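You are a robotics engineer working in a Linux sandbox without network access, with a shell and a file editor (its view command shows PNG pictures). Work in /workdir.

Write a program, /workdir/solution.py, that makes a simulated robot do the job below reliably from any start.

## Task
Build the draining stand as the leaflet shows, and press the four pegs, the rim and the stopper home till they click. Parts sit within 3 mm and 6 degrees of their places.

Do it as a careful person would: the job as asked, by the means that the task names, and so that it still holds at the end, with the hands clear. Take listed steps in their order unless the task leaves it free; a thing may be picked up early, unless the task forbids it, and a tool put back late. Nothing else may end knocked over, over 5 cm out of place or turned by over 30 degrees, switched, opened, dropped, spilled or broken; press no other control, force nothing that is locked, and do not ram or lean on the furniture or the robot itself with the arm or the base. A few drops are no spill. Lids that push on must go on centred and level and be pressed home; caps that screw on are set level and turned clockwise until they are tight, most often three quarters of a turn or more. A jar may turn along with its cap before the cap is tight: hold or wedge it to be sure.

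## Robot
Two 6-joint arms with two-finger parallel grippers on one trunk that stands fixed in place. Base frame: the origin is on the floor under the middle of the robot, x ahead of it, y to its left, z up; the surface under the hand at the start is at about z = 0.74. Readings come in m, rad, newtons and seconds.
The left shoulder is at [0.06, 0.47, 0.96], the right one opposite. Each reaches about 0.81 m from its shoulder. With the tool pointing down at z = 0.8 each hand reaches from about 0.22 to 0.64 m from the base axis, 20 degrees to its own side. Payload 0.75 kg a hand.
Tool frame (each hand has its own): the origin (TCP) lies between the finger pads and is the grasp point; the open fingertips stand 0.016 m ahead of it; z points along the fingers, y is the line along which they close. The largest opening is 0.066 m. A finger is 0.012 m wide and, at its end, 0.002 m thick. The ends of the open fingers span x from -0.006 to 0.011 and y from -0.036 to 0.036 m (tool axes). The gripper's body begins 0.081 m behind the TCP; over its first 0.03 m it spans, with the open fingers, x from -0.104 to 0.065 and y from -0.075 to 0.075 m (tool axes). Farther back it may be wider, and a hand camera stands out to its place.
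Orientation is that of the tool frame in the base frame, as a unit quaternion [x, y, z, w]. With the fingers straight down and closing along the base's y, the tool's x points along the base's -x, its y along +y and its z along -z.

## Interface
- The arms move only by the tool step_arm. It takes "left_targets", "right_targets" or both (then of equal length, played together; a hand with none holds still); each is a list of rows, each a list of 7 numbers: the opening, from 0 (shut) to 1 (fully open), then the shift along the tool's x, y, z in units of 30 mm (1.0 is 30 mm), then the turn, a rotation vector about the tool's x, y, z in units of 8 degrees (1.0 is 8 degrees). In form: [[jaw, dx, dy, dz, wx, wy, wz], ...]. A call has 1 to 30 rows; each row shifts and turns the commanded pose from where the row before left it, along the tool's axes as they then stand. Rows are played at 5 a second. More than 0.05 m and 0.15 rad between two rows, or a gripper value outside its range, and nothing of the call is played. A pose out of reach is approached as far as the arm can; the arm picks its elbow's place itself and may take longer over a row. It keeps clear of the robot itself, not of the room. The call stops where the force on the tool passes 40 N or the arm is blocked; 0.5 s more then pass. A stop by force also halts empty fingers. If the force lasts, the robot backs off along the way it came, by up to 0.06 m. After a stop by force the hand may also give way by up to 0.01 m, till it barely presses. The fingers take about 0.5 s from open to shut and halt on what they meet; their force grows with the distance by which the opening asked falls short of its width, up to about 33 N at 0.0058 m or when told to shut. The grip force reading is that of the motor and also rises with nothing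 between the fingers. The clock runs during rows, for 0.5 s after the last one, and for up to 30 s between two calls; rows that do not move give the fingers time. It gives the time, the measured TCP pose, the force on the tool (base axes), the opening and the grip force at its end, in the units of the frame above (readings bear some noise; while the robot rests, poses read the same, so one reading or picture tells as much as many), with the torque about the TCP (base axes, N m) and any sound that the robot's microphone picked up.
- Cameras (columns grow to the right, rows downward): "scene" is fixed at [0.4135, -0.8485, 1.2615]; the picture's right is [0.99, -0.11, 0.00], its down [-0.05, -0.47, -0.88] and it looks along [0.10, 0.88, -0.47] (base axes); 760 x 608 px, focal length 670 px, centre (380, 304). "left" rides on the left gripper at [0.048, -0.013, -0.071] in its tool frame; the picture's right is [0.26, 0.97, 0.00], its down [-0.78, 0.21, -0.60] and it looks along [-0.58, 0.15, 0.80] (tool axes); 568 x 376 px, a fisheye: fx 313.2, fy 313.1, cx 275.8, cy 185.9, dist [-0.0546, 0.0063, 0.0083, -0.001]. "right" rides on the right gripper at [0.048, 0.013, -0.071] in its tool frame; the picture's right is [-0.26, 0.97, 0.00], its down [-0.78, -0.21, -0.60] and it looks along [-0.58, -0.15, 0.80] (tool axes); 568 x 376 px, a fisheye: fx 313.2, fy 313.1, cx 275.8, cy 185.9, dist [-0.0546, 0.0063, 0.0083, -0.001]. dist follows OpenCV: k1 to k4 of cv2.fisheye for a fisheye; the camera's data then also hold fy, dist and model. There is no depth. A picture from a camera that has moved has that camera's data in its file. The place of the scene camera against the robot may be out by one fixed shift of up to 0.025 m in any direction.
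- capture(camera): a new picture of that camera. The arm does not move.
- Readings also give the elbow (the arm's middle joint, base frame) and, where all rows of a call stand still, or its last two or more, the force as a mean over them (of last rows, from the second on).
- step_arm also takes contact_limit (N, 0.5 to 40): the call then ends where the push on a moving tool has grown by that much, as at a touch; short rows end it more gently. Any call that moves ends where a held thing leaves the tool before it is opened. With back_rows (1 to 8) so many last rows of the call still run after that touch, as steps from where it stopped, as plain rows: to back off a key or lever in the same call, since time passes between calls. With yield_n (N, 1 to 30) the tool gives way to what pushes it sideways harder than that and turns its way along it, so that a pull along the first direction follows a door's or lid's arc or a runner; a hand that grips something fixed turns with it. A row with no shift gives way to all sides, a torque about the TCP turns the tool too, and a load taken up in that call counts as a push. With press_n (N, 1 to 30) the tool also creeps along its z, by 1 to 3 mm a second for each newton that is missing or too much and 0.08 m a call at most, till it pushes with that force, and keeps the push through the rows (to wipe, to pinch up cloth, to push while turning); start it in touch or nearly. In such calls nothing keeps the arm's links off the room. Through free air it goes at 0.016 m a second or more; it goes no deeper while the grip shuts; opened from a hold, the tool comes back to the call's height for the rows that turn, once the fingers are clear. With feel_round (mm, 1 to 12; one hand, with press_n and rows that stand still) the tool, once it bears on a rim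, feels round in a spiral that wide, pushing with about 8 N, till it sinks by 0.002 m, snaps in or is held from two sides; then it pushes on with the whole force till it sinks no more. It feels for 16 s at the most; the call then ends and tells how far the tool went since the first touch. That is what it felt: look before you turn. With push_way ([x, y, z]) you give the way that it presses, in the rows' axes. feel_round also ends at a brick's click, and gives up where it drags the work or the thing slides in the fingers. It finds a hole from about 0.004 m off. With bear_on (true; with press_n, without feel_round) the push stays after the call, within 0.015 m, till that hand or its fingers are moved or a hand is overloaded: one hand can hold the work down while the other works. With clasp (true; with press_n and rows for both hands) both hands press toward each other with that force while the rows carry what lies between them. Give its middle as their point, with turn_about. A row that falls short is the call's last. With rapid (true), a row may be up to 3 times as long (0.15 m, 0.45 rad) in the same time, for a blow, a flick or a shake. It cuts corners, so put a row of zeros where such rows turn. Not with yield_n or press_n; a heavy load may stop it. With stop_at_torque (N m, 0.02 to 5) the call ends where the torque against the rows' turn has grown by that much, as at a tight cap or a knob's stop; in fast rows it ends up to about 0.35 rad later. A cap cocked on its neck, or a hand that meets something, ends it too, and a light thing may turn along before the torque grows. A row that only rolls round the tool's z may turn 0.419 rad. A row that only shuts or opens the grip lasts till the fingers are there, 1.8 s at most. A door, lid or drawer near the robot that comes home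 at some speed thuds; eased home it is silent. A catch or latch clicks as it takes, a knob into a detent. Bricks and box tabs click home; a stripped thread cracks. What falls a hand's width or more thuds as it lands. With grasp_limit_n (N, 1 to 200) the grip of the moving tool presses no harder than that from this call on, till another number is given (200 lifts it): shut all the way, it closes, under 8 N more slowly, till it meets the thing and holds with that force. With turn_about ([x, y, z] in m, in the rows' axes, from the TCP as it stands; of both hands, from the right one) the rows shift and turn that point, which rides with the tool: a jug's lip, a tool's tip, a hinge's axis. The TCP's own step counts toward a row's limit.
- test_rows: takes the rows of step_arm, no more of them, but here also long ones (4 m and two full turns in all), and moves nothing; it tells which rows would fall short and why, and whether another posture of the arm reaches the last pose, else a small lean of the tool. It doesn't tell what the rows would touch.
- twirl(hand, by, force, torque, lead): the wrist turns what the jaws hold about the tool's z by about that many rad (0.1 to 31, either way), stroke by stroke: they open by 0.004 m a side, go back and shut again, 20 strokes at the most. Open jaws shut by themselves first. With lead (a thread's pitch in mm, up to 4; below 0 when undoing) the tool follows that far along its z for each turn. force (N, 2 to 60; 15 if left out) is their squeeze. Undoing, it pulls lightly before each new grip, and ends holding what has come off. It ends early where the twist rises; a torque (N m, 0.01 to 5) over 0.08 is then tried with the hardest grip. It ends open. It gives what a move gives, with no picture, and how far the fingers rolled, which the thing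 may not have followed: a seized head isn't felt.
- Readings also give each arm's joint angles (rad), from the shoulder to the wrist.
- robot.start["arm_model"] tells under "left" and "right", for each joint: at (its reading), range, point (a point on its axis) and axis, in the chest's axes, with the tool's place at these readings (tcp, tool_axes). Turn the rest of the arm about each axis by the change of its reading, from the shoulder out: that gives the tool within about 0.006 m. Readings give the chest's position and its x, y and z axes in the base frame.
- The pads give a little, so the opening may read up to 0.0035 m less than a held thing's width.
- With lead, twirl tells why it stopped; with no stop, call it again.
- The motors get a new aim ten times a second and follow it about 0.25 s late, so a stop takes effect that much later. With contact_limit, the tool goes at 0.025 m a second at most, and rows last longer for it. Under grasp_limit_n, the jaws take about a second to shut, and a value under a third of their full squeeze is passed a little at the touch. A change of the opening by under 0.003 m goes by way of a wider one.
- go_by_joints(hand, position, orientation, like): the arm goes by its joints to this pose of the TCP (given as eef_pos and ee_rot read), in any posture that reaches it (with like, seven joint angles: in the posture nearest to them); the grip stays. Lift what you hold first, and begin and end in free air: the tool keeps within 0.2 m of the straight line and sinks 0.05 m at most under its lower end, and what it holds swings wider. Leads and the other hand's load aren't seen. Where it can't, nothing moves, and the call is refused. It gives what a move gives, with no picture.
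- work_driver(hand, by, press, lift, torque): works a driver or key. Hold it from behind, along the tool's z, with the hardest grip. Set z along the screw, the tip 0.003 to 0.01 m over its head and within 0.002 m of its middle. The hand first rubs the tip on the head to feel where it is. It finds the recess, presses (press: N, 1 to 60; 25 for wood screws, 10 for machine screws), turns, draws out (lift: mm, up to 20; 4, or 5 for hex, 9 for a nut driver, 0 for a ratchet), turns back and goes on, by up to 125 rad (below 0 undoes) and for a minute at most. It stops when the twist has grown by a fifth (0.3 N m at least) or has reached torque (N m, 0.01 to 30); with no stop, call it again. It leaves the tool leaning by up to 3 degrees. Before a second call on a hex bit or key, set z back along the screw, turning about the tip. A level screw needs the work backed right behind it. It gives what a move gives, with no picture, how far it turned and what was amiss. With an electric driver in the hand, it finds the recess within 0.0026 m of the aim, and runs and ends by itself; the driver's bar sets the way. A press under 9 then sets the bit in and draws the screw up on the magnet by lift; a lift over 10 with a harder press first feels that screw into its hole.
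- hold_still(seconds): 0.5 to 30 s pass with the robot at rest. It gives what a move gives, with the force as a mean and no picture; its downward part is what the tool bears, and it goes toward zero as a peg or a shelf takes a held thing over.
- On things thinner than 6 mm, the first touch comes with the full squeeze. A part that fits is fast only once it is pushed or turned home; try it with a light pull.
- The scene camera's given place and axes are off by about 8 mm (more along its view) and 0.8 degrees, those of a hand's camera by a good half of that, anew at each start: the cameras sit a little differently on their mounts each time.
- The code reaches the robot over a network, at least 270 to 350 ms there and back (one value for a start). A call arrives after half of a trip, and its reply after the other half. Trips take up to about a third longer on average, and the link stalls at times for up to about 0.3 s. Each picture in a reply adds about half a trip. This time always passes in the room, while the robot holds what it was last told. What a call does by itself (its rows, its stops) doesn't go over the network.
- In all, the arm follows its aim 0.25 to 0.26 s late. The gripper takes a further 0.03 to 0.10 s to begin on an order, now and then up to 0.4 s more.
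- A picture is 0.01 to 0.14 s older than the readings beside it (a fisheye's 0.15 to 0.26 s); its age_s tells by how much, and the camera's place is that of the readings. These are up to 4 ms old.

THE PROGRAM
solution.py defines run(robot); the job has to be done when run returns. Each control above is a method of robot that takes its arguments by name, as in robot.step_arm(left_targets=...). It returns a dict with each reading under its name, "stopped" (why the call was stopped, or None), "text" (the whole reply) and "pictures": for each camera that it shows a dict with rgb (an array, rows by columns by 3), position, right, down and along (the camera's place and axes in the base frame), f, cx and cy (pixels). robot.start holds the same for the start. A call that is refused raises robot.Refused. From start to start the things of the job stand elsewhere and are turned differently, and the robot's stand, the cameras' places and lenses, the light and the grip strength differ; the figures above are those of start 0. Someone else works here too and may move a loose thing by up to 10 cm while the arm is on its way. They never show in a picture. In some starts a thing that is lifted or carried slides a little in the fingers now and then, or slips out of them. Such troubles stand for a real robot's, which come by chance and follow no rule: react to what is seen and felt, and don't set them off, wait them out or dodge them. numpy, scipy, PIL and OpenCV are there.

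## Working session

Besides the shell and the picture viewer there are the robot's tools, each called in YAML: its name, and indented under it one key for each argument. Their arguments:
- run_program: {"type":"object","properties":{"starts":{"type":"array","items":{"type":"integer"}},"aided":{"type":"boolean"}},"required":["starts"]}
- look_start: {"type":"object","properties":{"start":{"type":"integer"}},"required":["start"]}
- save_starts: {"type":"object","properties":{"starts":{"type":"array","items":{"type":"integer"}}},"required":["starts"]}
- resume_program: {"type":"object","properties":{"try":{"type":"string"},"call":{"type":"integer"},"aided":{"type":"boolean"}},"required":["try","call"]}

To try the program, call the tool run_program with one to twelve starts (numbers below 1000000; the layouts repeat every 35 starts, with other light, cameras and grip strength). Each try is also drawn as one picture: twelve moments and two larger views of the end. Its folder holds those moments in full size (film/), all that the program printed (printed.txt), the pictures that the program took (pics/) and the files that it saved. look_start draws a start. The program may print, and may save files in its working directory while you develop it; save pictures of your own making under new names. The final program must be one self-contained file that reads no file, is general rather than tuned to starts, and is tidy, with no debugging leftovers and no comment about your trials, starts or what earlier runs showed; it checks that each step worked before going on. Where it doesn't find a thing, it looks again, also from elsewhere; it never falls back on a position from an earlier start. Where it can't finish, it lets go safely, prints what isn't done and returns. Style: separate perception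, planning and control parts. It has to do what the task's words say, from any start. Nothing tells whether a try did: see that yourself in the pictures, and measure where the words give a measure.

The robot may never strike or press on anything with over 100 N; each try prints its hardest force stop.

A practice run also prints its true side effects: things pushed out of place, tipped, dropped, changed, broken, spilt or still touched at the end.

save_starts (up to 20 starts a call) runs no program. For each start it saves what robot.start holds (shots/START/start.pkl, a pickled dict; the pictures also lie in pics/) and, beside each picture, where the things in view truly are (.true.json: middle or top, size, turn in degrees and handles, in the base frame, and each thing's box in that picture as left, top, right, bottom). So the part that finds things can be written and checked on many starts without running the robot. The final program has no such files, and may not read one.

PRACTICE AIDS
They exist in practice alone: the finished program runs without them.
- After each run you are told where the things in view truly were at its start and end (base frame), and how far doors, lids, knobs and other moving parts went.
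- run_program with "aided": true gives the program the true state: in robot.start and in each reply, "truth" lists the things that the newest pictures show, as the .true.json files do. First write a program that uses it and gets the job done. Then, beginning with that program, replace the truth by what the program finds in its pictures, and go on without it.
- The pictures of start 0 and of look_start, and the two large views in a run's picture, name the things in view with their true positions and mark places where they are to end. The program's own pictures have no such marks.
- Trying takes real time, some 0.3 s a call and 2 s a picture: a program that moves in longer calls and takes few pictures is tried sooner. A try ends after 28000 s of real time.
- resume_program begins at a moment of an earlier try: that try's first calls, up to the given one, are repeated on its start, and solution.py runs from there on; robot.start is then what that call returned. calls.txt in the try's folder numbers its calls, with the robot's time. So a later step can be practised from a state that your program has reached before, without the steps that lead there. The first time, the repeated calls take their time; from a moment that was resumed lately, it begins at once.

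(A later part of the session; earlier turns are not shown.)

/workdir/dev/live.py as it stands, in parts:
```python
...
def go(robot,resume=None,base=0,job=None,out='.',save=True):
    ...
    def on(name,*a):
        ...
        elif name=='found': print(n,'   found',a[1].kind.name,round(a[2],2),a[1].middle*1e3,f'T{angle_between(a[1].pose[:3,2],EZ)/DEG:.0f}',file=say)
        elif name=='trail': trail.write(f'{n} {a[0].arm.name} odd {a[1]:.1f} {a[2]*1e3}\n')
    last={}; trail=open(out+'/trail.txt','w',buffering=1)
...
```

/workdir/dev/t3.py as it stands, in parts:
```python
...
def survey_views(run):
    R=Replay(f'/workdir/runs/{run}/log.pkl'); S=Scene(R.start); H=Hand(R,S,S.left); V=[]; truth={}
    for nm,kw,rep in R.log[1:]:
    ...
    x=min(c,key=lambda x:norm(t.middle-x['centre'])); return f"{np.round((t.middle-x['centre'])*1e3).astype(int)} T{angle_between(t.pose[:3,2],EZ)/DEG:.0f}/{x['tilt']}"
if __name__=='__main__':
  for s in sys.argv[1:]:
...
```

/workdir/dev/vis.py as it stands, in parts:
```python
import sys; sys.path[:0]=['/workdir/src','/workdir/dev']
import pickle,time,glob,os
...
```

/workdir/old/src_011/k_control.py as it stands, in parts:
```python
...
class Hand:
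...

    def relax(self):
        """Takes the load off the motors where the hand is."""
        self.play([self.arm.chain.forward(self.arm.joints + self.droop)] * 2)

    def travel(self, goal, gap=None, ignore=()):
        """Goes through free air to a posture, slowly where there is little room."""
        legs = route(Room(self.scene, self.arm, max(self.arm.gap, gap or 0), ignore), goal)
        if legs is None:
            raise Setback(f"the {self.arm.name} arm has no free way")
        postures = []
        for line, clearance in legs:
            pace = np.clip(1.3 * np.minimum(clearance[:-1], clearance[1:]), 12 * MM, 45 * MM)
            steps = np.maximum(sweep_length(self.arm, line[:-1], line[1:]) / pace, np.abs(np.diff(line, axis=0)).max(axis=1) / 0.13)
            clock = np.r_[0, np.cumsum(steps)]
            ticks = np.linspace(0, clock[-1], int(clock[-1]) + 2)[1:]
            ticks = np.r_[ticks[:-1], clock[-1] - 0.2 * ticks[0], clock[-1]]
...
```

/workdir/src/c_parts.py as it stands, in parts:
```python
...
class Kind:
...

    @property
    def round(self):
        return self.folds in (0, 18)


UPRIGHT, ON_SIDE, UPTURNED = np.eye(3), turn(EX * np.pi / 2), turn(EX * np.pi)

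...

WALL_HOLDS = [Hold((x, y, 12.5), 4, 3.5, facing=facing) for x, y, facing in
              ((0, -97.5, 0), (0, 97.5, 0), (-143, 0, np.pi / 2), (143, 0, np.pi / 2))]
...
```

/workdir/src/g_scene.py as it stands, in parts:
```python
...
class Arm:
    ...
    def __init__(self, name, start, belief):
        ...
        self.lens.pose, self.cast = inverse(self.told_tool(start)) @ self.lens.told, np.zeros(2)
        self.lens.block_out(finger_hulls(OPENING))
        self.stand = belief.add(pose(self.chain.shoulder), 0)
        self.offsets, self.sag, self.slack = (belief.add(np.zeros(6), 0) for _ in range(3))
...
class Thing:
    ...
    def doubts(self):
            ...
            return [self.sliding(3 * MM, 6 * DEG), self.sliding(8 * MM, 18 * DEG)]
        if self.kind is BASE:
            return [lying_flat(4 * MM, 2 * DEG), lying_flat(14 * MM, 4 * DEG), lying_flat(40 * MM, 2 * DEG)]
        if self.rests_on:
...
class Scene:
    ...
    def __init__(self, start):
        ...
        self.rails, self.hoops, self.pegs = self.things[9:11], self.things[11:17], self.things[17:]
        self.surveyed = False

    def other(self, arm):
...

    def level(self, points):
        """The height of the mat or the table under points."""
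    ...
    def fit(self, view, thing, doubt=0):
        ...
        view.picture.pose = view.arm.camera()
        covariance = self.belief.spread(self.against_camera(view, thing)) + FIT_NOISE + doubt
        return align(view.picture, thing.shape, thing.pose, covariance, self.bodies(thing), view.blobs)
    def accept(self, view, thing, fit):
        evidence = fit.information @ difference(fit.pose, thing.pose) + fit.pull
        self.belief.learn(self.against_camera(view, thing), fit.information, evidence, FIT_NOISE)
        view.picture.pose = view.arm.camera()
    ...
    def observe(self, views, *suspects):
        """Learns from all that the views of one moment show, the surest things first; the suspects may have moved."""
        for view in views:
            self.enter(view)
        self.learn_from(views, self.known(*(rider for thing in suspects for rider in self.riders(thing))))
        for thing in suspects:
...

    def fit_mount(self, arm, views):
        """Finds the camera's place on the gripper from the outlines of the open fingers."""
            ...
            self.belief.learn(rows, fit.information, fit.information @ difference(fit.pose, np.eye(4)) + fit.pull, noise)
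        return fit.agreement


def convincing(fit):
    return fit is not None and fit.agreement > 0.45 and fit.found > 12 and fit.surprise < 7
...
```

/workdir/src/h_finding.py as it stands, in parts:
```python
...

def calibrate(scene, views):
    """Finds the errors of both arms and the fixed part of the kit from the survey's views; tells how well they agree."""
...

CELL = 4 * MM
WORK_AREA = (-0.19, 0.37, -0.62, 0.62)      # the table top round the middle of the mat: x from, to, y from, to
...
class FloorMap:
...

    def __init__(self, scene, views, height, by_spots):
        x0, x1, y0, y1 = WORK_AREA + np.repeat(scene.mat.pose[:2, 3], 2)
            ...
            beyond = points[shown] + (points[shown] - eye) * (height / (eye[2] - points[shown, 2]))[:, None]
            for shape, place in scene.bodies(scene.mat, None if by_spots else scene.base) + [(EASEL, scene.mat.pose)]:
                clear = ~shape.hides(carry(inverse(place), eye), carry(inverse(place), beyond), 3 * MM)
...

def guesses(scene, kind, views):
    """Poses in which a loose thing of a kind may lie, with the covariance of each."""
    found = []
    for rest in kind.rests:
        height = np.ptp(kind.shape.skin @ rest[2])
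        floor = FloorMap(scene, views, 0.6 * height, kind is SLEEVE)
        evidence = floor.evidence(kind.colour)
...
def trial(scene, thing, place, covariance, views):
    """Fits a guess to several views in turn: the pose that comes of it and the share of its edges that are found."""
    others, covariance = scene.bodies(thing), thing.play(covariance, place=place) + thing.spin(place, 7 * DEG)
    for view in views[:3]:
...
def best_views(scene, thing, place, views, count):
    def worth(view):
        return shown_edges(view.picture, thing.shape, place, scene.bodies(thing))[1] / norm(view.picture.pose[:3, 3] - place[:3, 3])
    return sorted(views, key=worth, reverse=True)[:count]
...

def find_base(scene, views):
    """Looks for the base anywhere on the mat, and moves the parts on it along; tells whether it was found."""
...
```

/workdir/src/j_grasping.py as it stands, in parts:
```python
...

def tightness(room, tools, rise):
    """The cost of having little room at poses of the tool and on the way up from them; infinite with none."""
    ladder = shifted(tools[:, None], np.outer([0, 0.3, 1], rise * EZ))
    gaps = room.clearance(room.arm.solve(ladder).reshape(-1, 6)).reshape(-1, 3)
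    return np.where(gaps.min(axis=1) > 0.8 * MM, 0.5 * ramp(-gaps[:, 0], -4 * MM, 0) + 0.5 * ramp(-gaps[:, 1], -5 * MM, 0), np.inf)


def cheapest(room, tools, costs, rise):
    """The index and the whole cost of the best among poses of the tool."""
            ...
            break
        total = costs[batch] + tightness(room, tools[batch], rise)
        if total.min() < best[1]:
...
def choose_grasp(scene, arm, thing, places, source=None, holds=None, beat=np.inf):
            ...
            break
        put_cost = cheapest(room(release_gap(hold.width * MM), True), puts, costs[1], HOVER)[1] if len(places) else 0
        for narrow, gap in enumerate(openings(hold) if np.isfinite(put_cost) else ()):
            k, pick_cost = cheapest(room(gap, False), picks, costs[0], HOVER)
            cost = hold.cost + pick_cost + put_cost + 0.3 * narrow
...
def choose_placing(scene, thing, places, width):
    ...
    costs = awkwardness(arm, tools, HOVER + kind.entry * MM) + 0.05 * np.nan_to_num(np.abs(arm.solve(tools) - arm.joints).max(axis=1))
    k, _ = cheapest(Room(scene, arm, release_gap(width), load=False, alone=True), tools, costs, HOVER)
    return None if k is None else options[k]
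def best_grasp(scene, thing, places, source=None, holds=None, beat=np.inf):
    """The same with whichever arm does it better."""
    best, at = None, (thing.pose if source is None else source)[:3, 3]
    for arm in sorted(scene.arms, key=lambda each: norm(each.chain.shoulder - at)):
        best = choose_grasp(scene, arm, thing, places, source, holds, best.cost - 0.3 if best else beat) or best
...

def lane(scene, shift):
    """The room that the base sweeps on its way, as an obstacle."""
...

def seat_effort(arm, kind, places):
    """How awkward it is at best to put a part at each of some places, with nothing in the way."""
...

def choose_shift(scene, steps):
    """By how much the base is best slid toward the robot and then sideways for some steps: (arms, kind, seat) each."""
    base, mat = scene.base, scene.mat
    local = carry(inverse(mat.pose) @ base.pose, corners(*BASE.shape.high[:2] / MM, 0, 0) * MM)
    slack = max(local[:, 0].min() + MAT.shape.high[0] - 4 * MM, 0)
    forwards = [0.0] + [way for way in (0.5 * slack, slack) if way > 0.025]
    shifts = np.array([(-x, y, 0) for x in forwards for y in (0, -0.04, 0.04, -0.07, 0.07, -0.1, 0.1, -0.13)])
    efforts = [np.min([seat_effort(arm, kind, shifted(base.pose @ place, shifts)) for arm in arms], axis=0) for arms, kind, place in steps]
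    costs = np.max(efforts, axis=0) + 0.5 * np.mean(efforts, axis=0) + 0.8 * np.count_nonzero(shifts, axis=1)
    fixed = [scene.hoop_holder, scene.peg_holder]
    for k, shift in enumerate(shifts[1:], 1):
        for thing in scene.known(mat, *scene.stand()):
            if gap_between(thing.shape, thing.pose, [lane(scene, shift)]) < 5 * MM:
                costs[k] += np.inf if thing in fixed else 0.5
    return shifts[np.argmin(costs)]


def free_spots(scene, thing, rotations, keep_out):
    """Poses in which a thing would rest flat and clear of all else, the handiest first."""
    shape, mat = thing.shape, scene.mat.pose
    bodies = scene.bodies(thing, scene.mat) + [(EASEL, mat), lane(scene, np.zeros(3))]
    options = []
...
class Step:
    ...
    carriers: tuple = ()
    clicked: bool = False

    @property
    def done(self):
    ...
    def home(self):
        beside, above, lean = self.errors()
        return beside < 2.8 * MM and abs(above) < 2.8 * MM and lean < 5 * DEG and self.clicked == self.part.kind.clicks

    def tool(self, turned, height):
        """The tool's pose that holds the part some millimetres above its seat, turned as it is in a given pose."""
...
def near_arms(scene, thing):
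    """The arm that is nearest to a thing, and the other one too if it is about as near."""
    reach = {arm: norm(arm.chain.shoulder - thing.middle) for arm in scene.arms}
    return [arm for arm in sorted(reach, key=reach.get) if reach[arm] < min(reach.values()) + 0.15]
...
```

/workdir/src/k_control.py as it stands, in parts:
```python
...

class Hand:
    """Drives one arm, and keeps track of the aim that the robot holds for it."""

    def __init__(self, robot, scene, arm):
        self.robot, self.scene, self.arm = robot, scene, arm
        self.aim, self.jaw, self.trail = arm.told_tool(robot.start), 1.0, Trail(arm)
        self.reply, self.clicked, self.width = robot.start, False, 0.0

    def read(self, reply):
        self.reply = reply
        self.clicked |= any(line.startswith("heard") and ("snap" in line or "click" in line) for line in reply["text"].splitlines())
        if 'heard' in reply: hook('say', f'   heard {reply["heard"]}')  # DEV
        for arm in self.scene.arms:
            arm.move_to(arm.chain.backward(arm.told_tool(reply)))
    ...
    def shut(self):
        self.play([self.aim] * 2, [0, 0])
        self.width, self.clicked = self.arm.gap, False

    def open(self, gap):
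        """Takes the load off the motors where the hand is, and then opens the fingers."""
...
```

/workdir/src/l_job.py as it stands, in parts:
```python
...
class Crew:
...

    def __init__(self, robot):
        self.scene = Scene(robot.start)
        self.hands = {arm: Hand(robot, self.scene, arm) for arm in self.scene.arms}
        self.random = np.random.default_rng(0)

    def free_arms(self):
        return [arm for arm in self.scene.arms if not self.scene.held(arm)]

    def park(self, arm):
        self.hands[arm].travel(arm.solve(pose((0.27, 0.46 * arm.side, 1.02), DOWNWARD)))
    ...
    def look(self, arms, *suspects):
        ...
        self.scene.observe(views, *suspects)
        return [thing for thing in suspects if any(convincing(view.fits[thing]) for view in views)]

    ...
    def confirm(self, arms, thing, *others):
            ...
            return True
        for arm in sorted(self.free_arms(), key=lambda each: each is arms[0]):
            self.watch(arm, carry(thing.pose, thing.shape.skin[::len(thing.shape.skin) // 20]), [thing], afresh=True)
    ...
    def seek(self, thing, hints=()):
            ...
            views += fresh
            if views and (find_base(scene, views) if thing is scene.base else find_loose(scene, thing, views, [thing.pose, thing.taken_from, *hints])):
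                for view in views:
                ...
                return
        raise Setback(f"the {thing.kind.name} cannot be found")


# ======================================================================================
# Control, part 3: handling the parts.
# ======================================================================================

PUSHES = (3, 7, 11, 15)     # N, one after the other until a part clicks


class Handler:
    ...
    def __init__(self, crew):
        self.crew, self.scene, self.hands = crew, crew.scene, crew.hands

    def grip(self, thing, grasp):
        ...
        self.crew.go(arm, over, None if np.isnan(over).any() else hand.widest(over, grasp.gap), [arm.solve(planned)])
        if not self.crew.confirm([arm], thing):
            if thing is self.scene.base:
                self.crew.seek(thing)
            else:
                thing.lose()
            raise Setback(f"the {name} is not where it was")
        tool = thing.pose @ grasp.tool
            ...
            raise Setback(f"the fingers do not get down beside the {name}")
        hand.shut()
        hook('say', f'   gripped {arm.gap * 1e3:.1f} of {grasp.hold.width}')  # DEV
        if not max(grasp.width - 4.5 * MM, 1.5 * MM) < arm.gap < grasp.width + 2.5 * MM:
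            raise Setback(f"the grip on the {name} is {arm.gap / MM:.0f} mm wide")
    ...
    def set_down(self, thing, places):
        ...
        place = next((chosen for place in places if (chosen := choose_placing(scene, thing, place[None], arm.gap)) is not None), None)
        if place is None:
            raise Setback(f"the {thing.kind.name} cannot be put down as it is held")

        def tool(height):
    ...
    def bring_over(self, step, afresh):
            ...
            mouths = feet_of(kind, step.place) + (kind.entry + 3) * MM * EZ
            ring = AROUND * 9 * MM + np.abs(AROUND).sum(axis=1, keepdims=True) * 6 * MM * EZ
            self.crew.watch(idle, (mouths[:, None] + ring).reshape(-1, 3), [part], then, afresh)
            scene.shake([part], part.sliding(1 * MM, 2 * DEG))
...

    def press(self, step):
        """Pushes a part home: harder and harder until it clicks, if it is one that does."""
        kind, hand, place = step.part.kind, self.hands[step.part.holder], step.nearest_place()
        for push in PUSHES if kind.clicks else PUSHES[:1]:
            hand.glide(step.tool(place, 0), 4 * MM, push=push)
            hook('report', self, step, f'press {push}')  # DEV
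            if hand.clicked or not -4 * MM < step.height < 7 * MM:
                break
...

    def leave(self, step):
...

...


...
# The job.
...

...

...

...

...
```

```bash
cd /workdir/dev; cat > /tmp/e1.py <<'E'
import sys; sys.path[:0]=['/workdir/dev']
from ed import *
between('h_finding.py',"""    for view in views:
        scene.observe([view])
    orient_base""","CELL = 4",'''    rough = scene.belief.covariance.copy()
    for share, noise, order in CALIBRATION:
        scene.belief.covariance, scene.noise = share * rough, noise
        for view in views[::order]:
            scene.observe([view])
        orient_base(scene, views)
        hook('pass', scene, views)  # DEV
    return tally([fit for view in views for fit in view.fits.values()])[1]


''')
sub('h_finding.py','''def calibrate(scene, views):''','''# Each round through the views starts from a share of the first doubt, and trusts a single fit more than the last round did.
CALIBRATION = ((1.0, scatter(3 * MM, 0.6 * DEG), 1), (0.3, scatter(1 * MM, 0.25 * DEG), -1), (0.1, scatter(0.3 * MM, 0.1 * DEG), 1), (0.05, FIT_NOISE, -1))


def calibrate(scene, views):''')
sub('g_scene.py',"        self.surveyed = False\n","        self.surveyed, self.noise = False, FIT_NOISE\n")
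sub('g_scene.py',"fit.information, evidence, FIT_NOISE)","fit.information, evidence, self.noise)")
sub('g_scene.py',"thing)) + FIT_NOISE + doubt","thing)) + self.noise + doubt")
E
python /tmp/e1.py
cat > t5.py <<'E'
from t3 import *
for s in sys.argv[1:]:
    S,V,truth=survey_views(s); out=[]; t0=time.time()
    HOOKS[:]=[lambda n,*a: out.append(tally([f for v in a[1] for f in v.fits.values()])) if n=='pass' else None]
    calibrate(S,V); rel=lambda t:(inverse(S.mat.pose)@t.pose)[:2,3]*1e3
    print(s,' '.join(f'{a:.0f}/{b:.2f}' for a,b in out),f'{time.time()-t0:.0f}s yaw {(yaw_of(S.base.pose)-yaw_of(S.mat.pose))/DEG:.1f}',rel(S.base),rel(S.hoop_holder),rel(S.peg_holder),compare(S.base,truth),flush=True)
E
cat > par.sh <<'E'
# par.sh script args...: runs a script on two halves of the arguments
s=$1; shift; export OMP_NUM_THREADS=1 OPENBLAS_NUM_THREADS=1
A=$(printf '%s\n' "$@" | awk 'NR%2==0'); B=$(printf '%s\n' "$@" | awk 'NR%2==1')
python $s $A > /tmp/a.txt 2>&1 & python $s $B > /tmp/b.txt 2>&1; wait; cat /tmp/a.txt /tmp/b.txt | cut -c1-${W:-250}
E
bash par.sh t5.py $(cd ../runs; ls -d 009* 012*)
```

```text
009_start15 14683/0.77 14698/0.77 14553/0.77 14563/0.77 11s yaw -90.1 [46.18  0.54] [ 71.79 280.64] [ 105.77 -279.04] [ 2 -2 -1] T0/0
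009_start20 14124/0.78 14120/0.79 14009/0.78 13976/0.78 12s yaw -90.0 [44.51  0.71] [ 70.13 281.22] [ 104.83 -278.52] [ 2 -8 -1] T0/0
009_start24 14681/0.77 14763/0.77 14740/0.77 14642/0.76 13s yaw -90.0 [44.53  0.83] [ 70.39 281.5 ] [ 104.76 -278.6 ] [-2 -2 -1] T0/0
009_start29 14176/0.75 14871/0.79 14847/0.79 14779/0.78 14s yaw 96.0 [ 61.48 -15.97] [ 71.4 282.2] [ 105.15 -277.93] [ 6 -2 -1] T0/0
009_start34 14060/0.75 14032/0.75 14091/0.74 13993/0.74 15s yaw -90.1 [44.55  1.3 ] [ 70.7  282.18] [ 104.67 -278.48] [ 2  0 -1] T0/0
009_start7 15722/0.77 15685/0.77 15598/0.76 15415/0.76 14s yaw -90.1 [46.14  0.76] [ 71.93 281.2 ] [ 105.86 -278.98] [ 0 -6 -1] T0/0
012_start77 15024/0.77 15011/0.77 14972/0.77 14880/0.76 14s yaw -90.0 [45.68 -0.43] [ 71.   279.93] [ 105.78 -279.33] at [573.36   8.67 761.97] T0
012_start99 14073/0.73 14603/0.76 14591/0.76 14421/0.75 14s yaw 96.0 [ 61.53 -16.14] [ 71.49 282.17] [ 105.39 -278.09] at [548.05  -6.97 761.95] T0
009_start0 12898/0.78 12806/0.78 12847/0.78 12704/0.77 11s yaw -90.0 [45.38 -0.17] [ 70.27 280.07] [ 105.22 -279.1 ] [ 9 -4 -1] T0/0
009_start17 14378/0.78 14355/0.78 14278/0.77 14146/0.77 12s yaw -90.0 [45.    0.05] [ 70.89 279.88] [ 104.82 -279.03] [ 0 -6 -1] T0/0
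009_start21 12135/0.76 12153/0.77 12094/0.76 12041/0.76 12s yaw -90.0 [45.19  0.07] [ 70.73 280.34] [ 105.85 -279.1 ] [-10  -1  -1] T0/0
009_start28 15264/0.77 15232/0.77 15121/0.77 15120/0.77 14s yaw -90.0 [45.91  0.89] [ 71.38 281.35] [ 105.88 -278.57] [-12   1  -1] T0/0
009_start33 14670/0.79 14741/0.80 14651/0.79 14519/0.78 14s yaw -90.0 [45.24  1.55] [ 70.88 282.07] [ 105.32 -278.24] [ 4 -5 -1] T0/0
009_start6 12505/0.78 12337/0.77 12296/0.77 12314/0.77 13s yaw -90.0 [45.11  0.83] [ 70.45 280.74] [ 105.08 -278.58] [ 3 -5 -1] T0/0
012_start70 12750/0.75 12676/0.75 12753/0.75 12641/0.74 14s yaw -90.0 [44.52  1.12] [ 70.25 281.53] [ 104.5  -278.32] at [533.85  61.9  761.95] T0
012_start78 14776/0.78 14690/0.78 14651/0.77 14564/0.77 14s yaw -90.1 [45.16  1.  ] [ 71.16 281.26] [ 104.65 -278.49] at [523.44  11.01 761.95] T0
```

```bash
cd /workdir/dev; cat > /tmp/e1.py <<'E'
import sys; sys.path[:0]=['/workdir/dev']
from ed import *
J='j_grasping.py'
sub(J,'''def tightness(room, tools, rise):
    """The cost of having little room at poses of the tool and on the way up from them; infinite with none."""''','''def tightness(room, tools, least):
    """The cost of having little room at poses of the tool and on the way up from them; infinite with less than the least."""''')
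sub(J,"np.outer([0, 0.3, 1], rise * EZ))","np.outer([0, 0.3, 1], HOVER * EZ))")
sub(J,"gaps.min(axis=1) > 0.8 * MM,","gaps.min(axis=1) > least,")
sub(J,"def cheapest(room, tools, costs, rise):","def cheapest(room, tools, costs, least=0.8 * MM):")
sub(J,"tightness(room, tools[batch], rise)","tightness(room, tools[batch], least)")
sub(J,"puts, costs[1], HOVER)[1]","puts, costs[1])[1]")
sub(J,"picks, costs[0], HOVER)","picks, costs[0])")
sub(J,"alone=True), tools, costs, HOVER)","alone=True), tools, costs, -1.5 * MM)")
sub(J,'''    """The same with whichever arm does it better."""''','''    """The best grasp of a thing with either of the free arms."""''')
sub(J,"for arm in sorted(scene.arms, key=lambda each: norm(each.chain.shoulder - at)):","for arm in sorted(scene.free_arms(), key=lambda each: norm(each.chain.shoulder - at)):")
between(J,"def lane(scene, shift):","def seat_effort",'''def lanes(scene, shift):
    """The room that the base sweeps on its way, ahead or back and then sideways, as obstacles."""
    place, swept = scene.base.pose, []
    for leg in (shift * EX, shift * EY):
        half = BASE.shape.high[:2] + np.abs(leg @ place[:3, :2]) / 2
        swept.append((Shape([], [Block(*half / MM, 0, 100)]), shifted(place, leg / 2)))
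        place = shifted(place, leg)
    return swept


def in_the_way(scene, shift):
    """The things that the base would run into."""
    swept, standing = lanes(scene, shift), lanes(scene, 0 * shift)
    return [thing for thing in scene.known(scene.mat, *scene.stand()) if not (thing.holder or thing.rests_on)
            and (gap := gap_between(thing.shape, thing.pose, swept)) < 5 * MM
            and gap < gap_between(thing.shape, thing.pose, standing) - 1 * MM]


''')
between(J,"def choose_shift(scene, steps):","def free_spots",'''def choose_shift(scene, steps):
    """By how much the base is best slid for some steps; it is to stay on the mat."""
    base = scene.base
    outline = carry(inverse(scene.mat.pose) @ base.pose, corners(*BASE.shape.high[:2] / MM, 0, 0) * MM)
    slack = outline[:, 0].min() + MAT.shape.high[0] - 4 * MM
    backs = [0.0] + [way for way in (0.5 * slack, slack) if way > 0.025] if slack > -0.015 else [slack]
    sideways = [0.0] + [side * way for way in (0.03, 0.045, 0.07, 0.1, 0.13) for side in (1, -1)]
    shifts = np.array([(-x, y, 0) for x in backs for y in sideways])
    efforts = np.array([np.min([seat_effort(arm, step.part.kind, shifted(step.place, shifts)) for arm in near_arms(scene, step.part)], axis=0)
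                        for step in steps]) ** 2
    costs = efforts.max(axis=0) + 0.5 * efforts.mean(axis=0) + 0.8 * np.count_nonzero(shifts, axis=1)
    for k in np.argsort(costs):
        costs[k] += sum(np.inf if thing in scene.holders else 0.5 for thing in in_the_way(scene, shifts[k]))
    return shifts[np.argmin(costs)]


''')
sub(J,"    for k in np.argsort(costs):\n        costs[k] += sum(np.inf if thing in scene.holders else 0.5 for thing in in_the_way(scene, shifts[k]))","    costs += [sum(np.inf if thing in scene.holders else 0.5 for thing in in_the_way(scene, shift)) for shift in shifts]")
sub(J,"[(EASEL, mat), lane(scene, np.zeros(3))]","[(EASEL, mat)] + lanes(scene, np.zeros(3))")
sub(J,'''    """The arm that is nearest to a thing, and the other one too if it is about as near."""
''','''    """The arm that holds a thing; else the nearest to it, and the other one too if it is about as near."""
    if thing.holder:
        return [thing.holder]
''')
sub(J,"    clicked: bool = False\n","    clicked: bool = False\n    presses: int = 0            # how often the part has been pushed with all the force that is used\n")
sub(J," and lean < 5 * DEG and self.clicked == self.part.kind.clicks"," and lean < 5 * DEG")
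sub(J,'''    def tool(self, turned, height):''','''    @property
    def fast(self):
        """Whether a part that clicks has done so, or has stood several hard pushes without."""
        return self.clicked or not self.part.kind.clicks or self.presses >= 3

    def tool(self, turned, height):''')

G='g_scene.py'
sub(G,"        self.surveyed, self.noise = False, FIT_NOISE\n","        self.holders = [self.hoop_holder, self.peg_holder]\n        self.surveyed, self.noise = False, FIT_NOISE\n")
sub(G,'''    def level(self, points):''','''    def free_arms(self):
        return [arm for arm in self.arms if not self.held(arm)]

    def level(self, points):''')
sub(G,"        if self.kind is BASE:\n","        if self.kind in CARRIERS:\n")
sub('c_parts.py','''WALL_HOLDS =''','''CARRIERS = (BASE, HOOP_HOLDER, PEG_HOLDER)

WALL_HOLDS =''')
sub(G,'''        self.lens.block_out(finger_hulls(OPENING))
''','''        self.lens.block_out(finger_hulls(OPENING))
''')
sub(G,'''        return fit.agreement


def convincing''','''        arm.lens.pose = arm.mount.value
        arm.lens.block_out(finger_hulls(OPENING) + finger_hulls(OPENING - 6 * MM))


def convincing''')
between('h_finding.py',"def find_base(scene, views):","",'''def find_carrier(scene, thing, views):
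    """Looks for the base or a holder anywhere on the table, and moves the parts on it along; tells whether it was found."""
    candidates = [(thing.pose, lying_flat(5 * MM, 2 * DEG), 1.0)]
    for place, _, _ in guesses(scene, thing.kind, views, scene.riders(thing)):
        yaw = yaw_of(thing.pose) + wrap(yaw_of(place) - yaw_of(thing.pose), np.pi)
        candidates.append((flat_pose(*place[:2, 3], scene.level(place[:3, 3]), yaw), lying_flat(8 * MM, 4 * DEG), 1.0))
    score, place, _ = best_guess(scene, thing, candidates, views)
    if score > 0.4:
        scene.shake(scene.riders(thing), lying_flat(2 * MM, 1 * DEG), place @ inverse(thing.pose))
    hook('found', scene, thing, score)  # DEV
    return score > 0.4
''')
H='h_finding.py'
sub(H,"def guesses(scene, kind, views):","def guesses(scene, kind, views, unsure=()):")
sub(H,'''with the covariance of each."""
    found = []''','''with the covariance of each; the unsure things hide nothing."""
    found = []''')
sub(H,"floor = FloorMap(scene, views, 0.6 * height, kind is SLEEVE)","floor = FloorMap(scene, views, 0.6 * height, kind is SLEEVE, unsure)")
sub(H,"def __init__(self, scene, views, height, by_spots):","def __init__(self, scene, views, height, by_spots, unsure):")
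sub(H,"scene.bodies(scene.mat, None if by_spots else scene.base)","scene.bodies(scene.mat, None if by_spots else scene.base, *unsure)")
sub(H,"others, covariance = scene.bodies(thing), thing.play","others, covariance = scene.bodies(*scene.riders(thing)), thing.play")
sub(H,"shown_edges(view.picture, thing.shape, place, scene.bodies(thing))[1]","shown_edges(view.picture, thing.shape, place, scene.bodies(*scene.riders(thing)))[1]")

K='k_control.py'
sub(K,'''class Hand:
    """Drives one arm, and keeps track of the aim that the robot holds for it."""

    def __init__(self, robot, scene, arm):
        self.robot, self.scene, self.arm = robot, scene, arm
''','''class Ear:
    """Keeps in mind whether a click has been heard."""

    def __init__(self):
        self.clicked = False

    def listen(self, reply):
        self.clicked |= any(line.startswith("heard") and ("snap" in line or "click" in line) for line in reply["text"].splitlines())
        if 'heard' in reply: hook('say', f'   heard {reply["heard"]}')  # DEV
        return reply


class Hand:
    """Drives one arm, and keeps track of the aim that the robot holds for it."""

    def __init__(self, robot, scene, arm, ear):
        self.robot, self.scene, self.arm, self.ear = robot, scene, arm, ear
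''')
sub(K,"self.reply, self.clicked, self.width = robot.start, False, 0.0","self.reply, self.width = robot.start, 0.0")
sub(K,'''        self.reply = reply
        self.clicked |= any(line.startswith("heard") and ("snap" in line or "click" in line) for line in reply["text"].splitlines())
        if 'heard' in reply: hook('say', f'   heard {reply["heard"]}')  # DEV
''','''        self.reply = self.ear.listen(reply)
''')
sub(K,"        self.width, self.clicked = self.arm.gap, False\n","        self.width = self.arm.gap\n")
between(K,"    def open(self, gap):","",'''    def relax(self):
        """Takes the load off the motors where the hand is."""
        self.play([self.unloaded_aim()] * 2, [self.jaw] * 2)

    def open(self, gap):
        """Relaxes, and then opens the fingers."""
        self.play([self.unloaded_aim()] * 4, [self.jaw] * 2 + [gap / OPENING] * 2)

    def unloaded_aim(self):
        return self.arm.chain.forward(self.arm.joints + self.trail.lead(self.arm.joints, 0))

    def snap(self):
        """A view from where the hand is."""
        return self.scene.view(self.arm, self.ear.listen(self.robot.capture(camera=self.arm.name))["pictures"][self.arm.name])
''')
E
python /tmp/e1.py; sed -i 's/Hand(R,S,S.left)/Hand(R,S,S.left,Ear())/' t3.py
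python - <<'E'
import sys; sys.path[:0]=['/workdir/dev']
import rec
L=rec.read('/workdir/runs/012_start70/log.pkl')
print([ (k,v) for k,v in L[501][2].items() if k!='pictures'])
print({l for _,_,r in L for l in r.get('text','').splitlines() if l.startswith(('heard','stopped'))})
E
```

```text
[('stopped', None), ('text', 'taken'), ('taken', '')]
{'heard: snap'}
```

```bash
cd /workdir/dev; cat > /tmp/e1.py <<'E'
import sys; sys.path[:0]=['/workdir/dev']
from ed import *
L='l_job.py'
between(L,"    def __init__(self, robot):\n        self.scene = Scene","    def park(",'''    def __init__(self, robot):
        self.scene, self.ear = Scene(robot.start), Ear()
        self.hands = {arm: Hand(robot, self.scene, arm, self.ear) for arm in self.scene.arms}
        self.random = np.random.default_rng(0)

''')
sub(L,"self.free_arms()","self.scene.free_arms()",0)
sub(L,"        return [thing for thing in suspects if any(convincing(view.fits[thing]) for view in views)]","        return [thing for thing in suspects if self.scene.shows(views, thing)]")
sub('g_scene.py','''    def fit_mount(self''','''    def shows(self, views, thing):
        """Whether some observed views bear out that a thing is where it is believed to be."""
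        agreement = tally([view.fits[rider] for view in views for rider in self.riders(thing)])[1]
        return any(convincing(view.fits[thing]) for view in views) and (thing.kind not in CARRIERS or agreement > 0.55)

    def fit_mount(self''')
sub(L,"(find_base(scene, views) if thing is scene.base else find_loose(scene, thing, views, [thing.pose, thing.taken_from, *hints])):","(find_carrier(scene, thing, views) if thing.kind in CARRIERS\n                          else find_loose(scene, thing, views, [thing.pose, thing.taken_from, *hints])):")
sub(L,'''        raise Setback(f"the {thing.kind.name} cannot be found")
''','''        raise Setback(f"the {thing.kind.name} cannot be found")

    def miss(self, thing):
        """Follows up a thing that is not seen at its place: what carries it has moved, or else it is lost."""
        carrier, before = thing if thing.kind in CARRIERS else thing.rests_on, thing.middle
        if carrier:
            self.seek(carrier)
        if thing is not carrier and norm(thing.middle - before) < 5 * MM:
            thing.lose()
''')
sub(L,"        self.crew, self.scene, self.hands = crew, crew.scene, crew.hands","        self.crew, self.scene, self.hands, self.ear = crew, crew.scene, crew.hands, crew.ear")
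sub(L,'''        if not self.crew.confirm([arm], thing):
            if thing is self.scene.base:
                self.crew.seek(thing)
            else:
                thing.lose()
            raise''','''        if not self.crew.confirm([arm], thing, *filter(None, [thing.rests_on])):
            self.crew.miss(thing)
            raise''')
sub(L,"        hand.shut()\n","        hand.shut()\n        self.ear.clicked = False\n")
sub(L,'''            if place is None:
                self.discard(part)
                raise Setback(f"the {kind.name} cannot be put in as it was held")''','''            if place is None:
                raise Setback(f"the {kind.name} cannot be put in as it is held")''')
sub(L,'''            ring = AROUND * 9 * MM + np.abs(AROUND).sum(axis=1, keepdims=True) * 6 * MM * EZ
''','''            ring = np.vstack([AROUND * 9 * MM + np.abs(AROUND).sum(axis=1, keepdims=True) * 6 * MM * EZ, AROUND[1:] * 6 * MM + 25 * MM * EZ])
''')
between(L,"    def press(self, step):","    def recover(self):",'''    def press(self, step):
        """Pushes a part home: harder and harder until it clicks, if it is one that does."""
        kind, hand, place = step.part.kind, self.hands[step.part.holder], step.nearest_place()
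        for push in PUSHES if kind.clicks else PUSHES[:1]:
            hand.glide(step.tool(place, 0), 4 * MM, push=push)
            hook('report', self, step, f'press {push}')  # DEV
            if self.ear.clicked or step.height < -4 * MM:
                break
        step.presses += 1

    def is_in(self, step):
        """Whether a part that was pushed into its seat can be let go; if in doubt, it is looked at."""
        part, arm = step.part, step.part.holder
        if self.ear.clicked or (not part.kind.clicks and step.engaged and step.height < (3.5 + part.kind.drop) * MM):
            return True
        self.hands[arm].relax()
        self.scene.shake([part], part.sliding(2 * MM, 3 * DEG))
        self.crew.look([arm, self.scene.other(arm)], self.scene.base, part)
        hook('report', self, step, 'doubted')  # DEV
        return self.ear.clicked or step.engaged

    def withdraw(self, step):
        """Draws a held part out of its seat, unless it clicks as the load comes off."""
        hand = self.hands[step.part.holder]
        hand.glide(shifted(hand.arm.tool(), 2.5 * MM * EZ))
        if not self.ear.clicked:
            self.lift(step.part)

    def leave(self, step):
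        """Lets go of a part in its seat, and sees whether it is home."""
        scene, part, kind, arm = self.scene, step.part, step.part.kind, step.part.holder
        place = step.nearest_place()
        self.let_go(arm, arm.gap + 5 * MM if kind.drop else None)
        part.expect(place, part.play(lying_flat(1 * MM, 1 * DEG, 3 * MM, 1.5 * DEG), place=place) + part.spin(place, 3 * DEG), scene.base)
        step.clicked |= self.ear.clicked
        self.hands[arm].rise(HOVER)
        step.clicked |= self.ear.clicked
        seen = self.crew.confirm([arm, scene.other(arm)], part, scene.base)
        hook('report', self, step, f'left {seen} {step.clicked} rel {(inverse(scene.base.pose) @ part.pose)[:3, 3] * 1e3}')  # DEV
        if not (step.clicked or seen):
            part.lose()
            raise Setback(f"the {kind.name} is not seen in its seat")
        if not (step.clicked or step.home and step.fast):
            raise Setback(f"the {kind.name} is not home")
        part.rests_on = scene.base

''')
between(L,"    def __init__(self, robot):\n        self.crew = Crew","    def take_stock",'''    def __init__(self, robot):
        self.crew = Crew(robot)
        self.scene, self.handler, self.stretches = self.crew.scene, Handler(self.crew), []
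        self.base_suits = ([], np.zeros(3))     # the stretch for which the base's place was last looked into, and that place

    def steps(self):
        return [step for stretch in self.stretches for step in stretch]

''')
between(L,"    def find_lost(self","def run(robot)",'''    def bring_base(self, stretch, attempt):
        """Slides the base to where the hands can best do the rest of a stretch, after clearing its way."""
        scene, handler = self.scene, self.handler
        for thing in filter(None, map(scene.held, scene.arms)) if attempt else ():
            handler.discard(thing)
        for thing in scene.things:
            if not thing.found:
                self.crew.seek(thing)
        shift = choose_shift(scene, [step for step in stretch if not step.done])
        hook('say', f'base shift {shift * 1e3}')  # DEV
        if norm(shift) == 0:
            return
        for arm in filter(scene.held, scene.arms):
            self.crew.park(arm)
        for thing in in_the_way(scene, shift):
            _, grasp, place = plan_staging(scene, thing, lanes(scene, shift))
            if grasp is None:
                raise Setback(f"the {thing.kind.name} cannot be taken out of the base's way")
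            handler.put_aside(thing, grasp, place)
        for leg in (shift * EX, shift * EY):
            if norm(leg):
                handler.haul(leg)

    def prepare(self, stretch):
        """Looks into the base's place at the start of a stretch, and whenever the base has moved."""
        if self.base_suits[0] is not stretch or norm(self.scene.base.middle - self.base_suits[1]) > 12 * MM:
            self.persist(self.bring_base, stretch, attempts=5)
            self.base_suits = (stretch, self.scene.base.middle)

    def choose_part(self, step):
        """Gives a step the one of the like parts that is best to take; returns that grasp, or None."""
        best, chosen = None, step
        rivals = [other for other in self.steps() if other is not step and other.part.kind is step.part.kind and other.part.found and not other.done]
        for other in [step] + rivals * (not step.engaged):
            if best is None or best.cost > 1.2:
                grasp = best_grasp(self.scene, other.part, step.release_place[None], beat=best.cost - 0.4 if best else np.inf)
                best, chosen = (grasp, other) if grasp else (best, chosen)
        step.part, chosen.part = chosen.part, step.part
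        return best

    def fetch(self, step):
        """Takes a step's part with a grip that suits its seat, by way of a better spot if need be."""
        grasp = self.choose_part(step)
        scene, part, place = self.scene, step.part, step.release_place
        if not step.engaged and (grasp is None or grasp.cost > 2.5):
            cost, first, spot = plan_staging(scene, part, onward=place)
            hook('say', f' direct {grasp and grasp.cost} staged {cost}')  # DEV
            if first and (grasp is None or cost < grasp.cost):
                self.handler.put_aside(part, first, spot)
                grasp = best_grasp(scene, part, place[None]) if part.found else None
        if grasp is None:
            raise Setback(f"no hand can take the {part.kind.name} to its seat")
        self.handler.take(part, grasp)

    def insert(self, step, attempt):
        """Takes a held part over its seat, into it and home."""
        scene, handler = self.scene, self.handler
        try:
            if not step.engaged:
                handler.bring_over(step, afresh=attempt % 3 == 2)
                handler.enter(step, spread=min(attempt, 3) * 0.6 * MM)
            if not step.part.kind.drop:
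                handler.press(step)
        except Setback:
            if not (step.part.holder and (self.crew.ear.clicked or step.engaged)):
                raise
        finally:
            scene.shake(scene.stand(), lying_flat(0.7 * MM, 0.3 * DEG, 0, 0))
            for carrier in step.carriers:
                scene.shake([carrier.part], lying_flat(0.25 * MM, 0.1 * DEG, 0, 0))
        if not handler.is_in(step):
            raise Setback(f"the {step.part.kind.name} has not gone into its seat")

    def mount(self, stretch, step, attempt):
        """Does a step, or goes on with it from wherever its part is."""
        scene, handler = self.scene, self.handler
        if not step.part.found:
            self.crew.seek(step.part, [step.place])
        if step.home and step.fast and not step.part.holder:
            step.part.rests_on = scene.base
            return
        if not step.engaged:
            self.prepare(stretch)
            if step.part.holder and choose_placing(scene, step.part, step.release_place[None], step.part.holder.gap) is None:
                handler.discard(step.part)
        if not step.part.holder:
            self.fetch(step)
            if not step.engaged:
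                handler.lift(step.part)
            elif step.presses % 2 == 0 and step.presses and not step.home:
                handler.withdraw(step)
        if not self.crew.ear.clicked:
            self.insert(step, attempt)
        handler.leave(step)

    def inspect(self, attempt):
        """Looks over the stand from both sides; a part that is not seen at home is no longer done."""
        scene, steps = self.scene, [step for step in self.steps() if step.done and not step.clicked]
        for arm in scene.arms:
            self.crew.watch(arm, np.array([step.part.middle for step in steps]), scene.stand(), afresh=True)
        views = [self.crew.hands[arm].snap() for arm in scene.arms]
        scene.observe(views, scene.base, *(step.part for step in steps))
        for step in steps:
            found, agreement = tally([view.fits[step.part] for view in views])
            hook('say', f'   inspect {step.part.kind.name} {found:.0f} {agreement:.2f} {np.array(step.errors()) * (1e3, 1e3, 1 / DEG)}')  # DEV
            if not step.home:
                step.part.rests_on = None
            elif agreement < 0.25 and sum(fit.shown for view in views if (fit := view.fits[step.part])) > 60:
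                step.part.lose()

    def persist(self, action, *arguments, attempts):
        """Tries an action until it works; tells whether it did."""
        for attempt in range(attempts):
            try:
                if attempt:
                    self.handler.recover()
                action(*arguments, attempt)
                return True
            except (Setback, np.linalg.LinAlgError) as setback:
                print(f"Setback: {setback}.")
                hook('say', f'SETBACK {setback}')  # DEV
        return False

    def build(self):
        """Does all steps that are still open; tells whether they worked."""
        for stretch in self.stretches:
            for step in stretch:
                if not step.done: hook('checkpoint', self, step.part)  # DEV
                if not step.done and not self.persist(self.mount, stretch, step, attempts=12):
                    return False
        return True

    def finish(self, attempt):
        """Puts down whatever is still held and takes both hands clear."""
        self.handler.recover()
        for thing in filter(None, map(self.scene.held, self.scene.arms)):
            self.handler.discard(thing)
        for arm in self.scene.arms:
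            self.crew.park(arm)

    def work(self):
        try:
            if self.stretches or self.persist(self.take_stock, attempts=3):
                for _ in range(2):
                    if self.build() and self.persist(self.inspect, attempts=2) and not all(step.done for step in self.steps()):
                        continue
                    break
        finally:
            self.persist(self.finish, attempts=3)
        self.report()

    def report(self):
        left = [step.part.kind.name for step in self.steps() if not step.done]
        silent = [step.part.kind.name for step in self.steps() if step.done and step.part.kind.clicks and not step.clicked]
        if silent:
            print("Pressed home, but not heard to click:", ", ".join(silent))
        if left or not self.stretches:
            print("Not done:", ", ".join(left) or "the whole stand")
        elif not silent:
            print("The stand is built.")


''')
E
python /tmp/e1.py
python - <<'E'
import re
s=open('/workdir/dev/live.py').read()
s=s.replace("        elif name=='trail':","        elif name=='tracked': trail.write(f'{n} tracked {a[1].kind.name} {a[2]:.0f} {a[3]:.2f}\\n')\n        elif name=='trail':")
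open('/workdir/dev/live.py','w').write(s)
E
cat > t6.py <<'E'
"""plans a whole build offline from a recorded survey, with things teleported"""
from t3 import *
for s in sys.argv[1:]:
    S,V,truth=survey_views(s); calibrate(S,V)
    for t in[S.bar,*S.rails,S.sleeve,S.rim,S.grid,S.stopper]: find_loose(S,t,V)
    for v in V: S.observe([v])
    S.surveyed=True
    from live import P
    P(open(f'/tmp/S_{s}.pkl','wb')).dump(S)
E
cat > t7.py <<'E'
"""plans a whole build offline from a stored scene, with things teleported"""
from live import *
def plan_all(S,name):
    B=Builder.__new__(Builder); B.scene=S; B.stretches=leaflet(S); t0=time.time(); out=[]
    def put(t,place,on=None): t.expect(place,scatter(1e-4,1e-4)); t.rests_on=on
    for a in S.arms: a.joints=a.solve(pose((0.27, 0.46 * a.side, 1.02), DOWNWARD))
    for stretch in B.stretches:
        sh=choose_shift(S,stretch); out.append(f'[{sh[0]*1e3:.0f},{sh[1]*1e3:.0f}]')
        for t in in_the_way(S,sh) if norm(sh) else ():
            c,g,pl=plan_staging(S,t,lanes(S,sh)); out.append(f'aside {t.kind.name[:5]} {c:.1f}')
            if g: put(t,pl)
        for leg in (sh*EX,sh*EY):
            if norm(leg):
                facing = [unit(S.base.pose[:3, :3] @ np.multiply(hold.point, (1, 1, 0))) @ unit(leg) for hold in WALL_HOLDS]
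                holds = [replace(hold, cost=0.5 * (1 - way)) for hold, way in zip(WALL_HOLDS, facing) if abs(way) > 0.7]
                g = best_grasp(S, S.base, shifted(S.base.pose, leg)[None], holds=holds); out.append(f'haul {g.arm.name[0]}{g.cost:.1f}' if g else 'HAUL NONE'); S.shake(S.stand(),0*np.eye(6),pose(leg))
        for st in stretch:
            g=B.choose_part(st); txt=f'{st.part.kind.name[:3]} '+(f'{g.arm.name[0]}{g.cost:.1f}' if g else 'NONE')
            if g is None or g.cost>2.5:
                c,f,pl=plan_staging(S,st.part,onward=st.release_place); txt+=f'(staged {c:.1f})'
            out.append(txt); put(st.part,st.place,S.base)
    print(name,f'{time.time()-t0:.0f}s',' '.join(out),flush=True)
if __name__=='__main__':
  for s in sys.argv[1:]: plan_all(load_state(f'/tmp/S_{s}.pkl',None),s)
E
R=$(cd ../runs; ls -d 009* 012*); bash par.sh t6.py $R;  W=400 bash par.sh t7.py $R
```

```text
Still running in the background as job /tmp/bash_jobs.1000/82572d80375d (pid 5376).
```

```bash
cat /tmp/bash_jobs.1000/82572d80375d/std*
```

```text
009_start15 28s [-101,0] aside peg b 0.0 haul l0.2 rai l0.2 rai l0.0 hoo l0.2 hoo l0.2 hoo l0.1 hoo l0.0 hoo l0.0 hoo l0.0 [-0,0] gri r1.4 sle r0.7 rim r0.7 sto r1.2 [-0,-130] haul r0.6 peg l0.0 peg r0.8 peg r0.7 peg r0.4 peg r0.4
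009_start20 52s [-100,0] aside peg b 0.1 aside rail 0.0 haul l0.2 rai l0.1 rai l0.0 hoo l0.3 hoo l0.2 hoo l0.1 hoo l0.0 hoo l0.0 hoo l0.0 [-0,0] gri r0.7 sle r0.2 rim r0.2 sto r0.1 [-0,0] peg l0.0 peg r1.0 peg r0.6 peg r0.3 peg r0.1
009_start24 30s [-100,0] aside peg b 0.1 aside stopp 0.0 haul l0.4 rai l0.4 rai l0.1 hoo l0.9 hoo l0.5 hoo l0.3 hoo l0.1 hoo l0.0 hoo l0.0 [-0,0] gri r1.7 sle r1.1 rim r0.0 sto r0.0 [-0,0] peg r0.3 peg r0.5 peg r0.3 peg r0.1 peg r0.0
009_start29 113s [-102,0] aside peg b 0.1 aside stopp 0.0 haul r0.6 rai l0.7 rai l2.5(staged 1.6) hoo l2.6(staged inf) hoo l2.6(staged inf) hoo l1.8 hoo l0.8 hoo l0.4 hoo l0.1 [-0,0] gri NONE(staged 2.7) sle r0.5 rim r0.5 sto NONE(staged inf) [-0,0] peg l2.0 peg r0.8 peg r0.4 peg r0.2 peg r0.2
009_start34 41s [-100,0] aside peg b 0.0 haul l0.4 rai l0.4 rai l0.1 hoo l0.9 hoo l0.5 hoo l0.3 hoo l0.2 hoo l0.1 hoo l0.0 [-0,0] gri NONE(staged inf) sle r1.2 rim r0.0 sto r0.0 [-0,0] peg r0.2 peg r0.6 peg r0.3 peg r0.1 peg r0.0
009_start7 68s [-101,0] aside peg b 0.0 aside rail 0.9 haul l0.7 rai l1.4 rai l0.3 hoo l1.6 hoo l1.0 hoo l0.6 hoo l0.4 hoo l0.2 hoo l0.1 [-0,0] gri r0.6 sle r0.1 rim r0.2 sto NONE(staged 2.6) [-0,0] peg r0.3 peg r0.8 peg r0.4 peg r0.2 peg r0.2
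012_start77 70s [-101,0] aside peg b 0.0 aside rail 1.1 haul l0.7 rai l1.4 rai l0.3 hoo l1.6 hoo l1.0 hoo l0.6 hoo l0.4 hoo l0.2 hoo l0.1 [-0,0] gri r0.6 sle r0.2 rim r0.2 sto NONE(staged 2.6) [-0,0] peg r0.2 peg r0.8 peg r0.4 peg r0.2 peg r0.2
012_start99 112s [-102,0] aside peg b 0.1 aside stopp 0.0 haul r0.6 rai l0.7 rai l2.7(staged 2.3) hoo l2.6(staged inf) hoo l2.6(staged inf) hoo l1.8 hoo l0.8 hoo l0.4 hoo l0.1 [-0,0] gri NONE(staged 2.7) sle r0.5 rim r0.5 sto NONE(staged inf) [-0,0] peg l2.2 peg r0.7 peg r0.4 peg r0.2 peg r0.2
009_start0 6s [-50,0] haul l0.2 rai l0.8 rai l0.1 hoo l0.7 hoo l0.5 hoo l0.3 hoo l0.2 hoo l0.1 hoo l0.1 [-0,0] gri r1.1 sle r1.0 rim r0.4 sto r0.0 [-0,0] peg l0.0 peg r1.5 peg r0.9 peg r0.5 peg r0.3
009_start17 39s [-100,0] aside peg b 0.1 haul l0.5 rai l0.4 rai l0.0 hoo l1.1 hoo l0.6 hoo l0.3 hoo l0.2 hoo l0.1 hoo l0.0 [-0,0] gri NONE(staged inf) sle r0.0 rim r0.0 sto r0.0 [-0,0] peg l0.0 peg r0.5 peg r0.2 peg r0.1 peg r0.0
009_start21 6s [-0,0] rai l1.2 rai l0.1 hoo l1.4 hoo l0.9 hoo l0.6 hoo l0.2 hoo l0.2 hoo l0.0 [-0,0] gri r0.6 sle r0.2 rim r0.1 sto r0.0 [-0,0] peg l1.6 peg r0.8 peg r0.4 peg r0.2 peg r0.1
009_start28 28s [-101,0] aside peg b 0.0 haul l0.3 rai l0.4 rai l0.9 hoo l0.5 hoo l0.3 hoo l0.2 hoo l0.1 hoo l0.1 hoo l0.0 [-0,0] gri r0.9 sle r0.3 rim r0.3 sto r0.0 [-0,-130] haul r0.6 peg l0.2 peg r0.5 peg r0.4 peg r0.2 peg r0.2
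009_start33 86s [-100,0] aside peg b 0.2 aside rail 0.0 haul l0.4 rai l0.3 rai NONE(staged inf) hoo l0.9 hoo l0.5 hoo l0.2 hoo l0.1 hoo l0.0 hoo l0.0 [-0,0] gri r0.7 sle r1.0 rim r0.0 sto r0.0 [-0,0] peg l0.0 peg r0.5 peg r0.2 peg r0.1 peg r0.0
009_start6 6s [-0,0] rai l0.1 rai l0.0 hoo l0.2 hoo l0.1 hoo l0.1 hoo l0.0 hoo l0.0 hoo l0.0 [-0,0] gri r1.2 sle r0.7 rim r0.5 sto r0.2 [-0,-30] haul r0.6 peg l0.0 peg r1.8 peg r1.0 peg r0.6 peg r0.4
012_start70 5s [-50,0] haul l0.2 rai l0.9 rai l0.1 hoo l0.7 hoo l0.5 hoo l0.3 hoo l0.2 hoo l0.1 hoo l0.1 [-0,0] gri r1.1 sle r1.0 rim r0.4 sto r0.0 [-0,0] peg l0.0 peg r1.6 peg r0.9 peg r0.5 peg r0.3
012_start78 28s [-100,0] aside peg b 0.0 haul l0.4 rai l0.4 rai l0.0 hoo l0.9 hoo l0.5 hoo l0.3 hoo l0.1 hoo l0.1 hoo l0.0 [-0,0] gri r0.7 sle r0.1 rim r0.0 sto r0.0 [-0,0] peg l0.0 peg r0.5 peg r0.2 peg r0.1 peg r0.0
```

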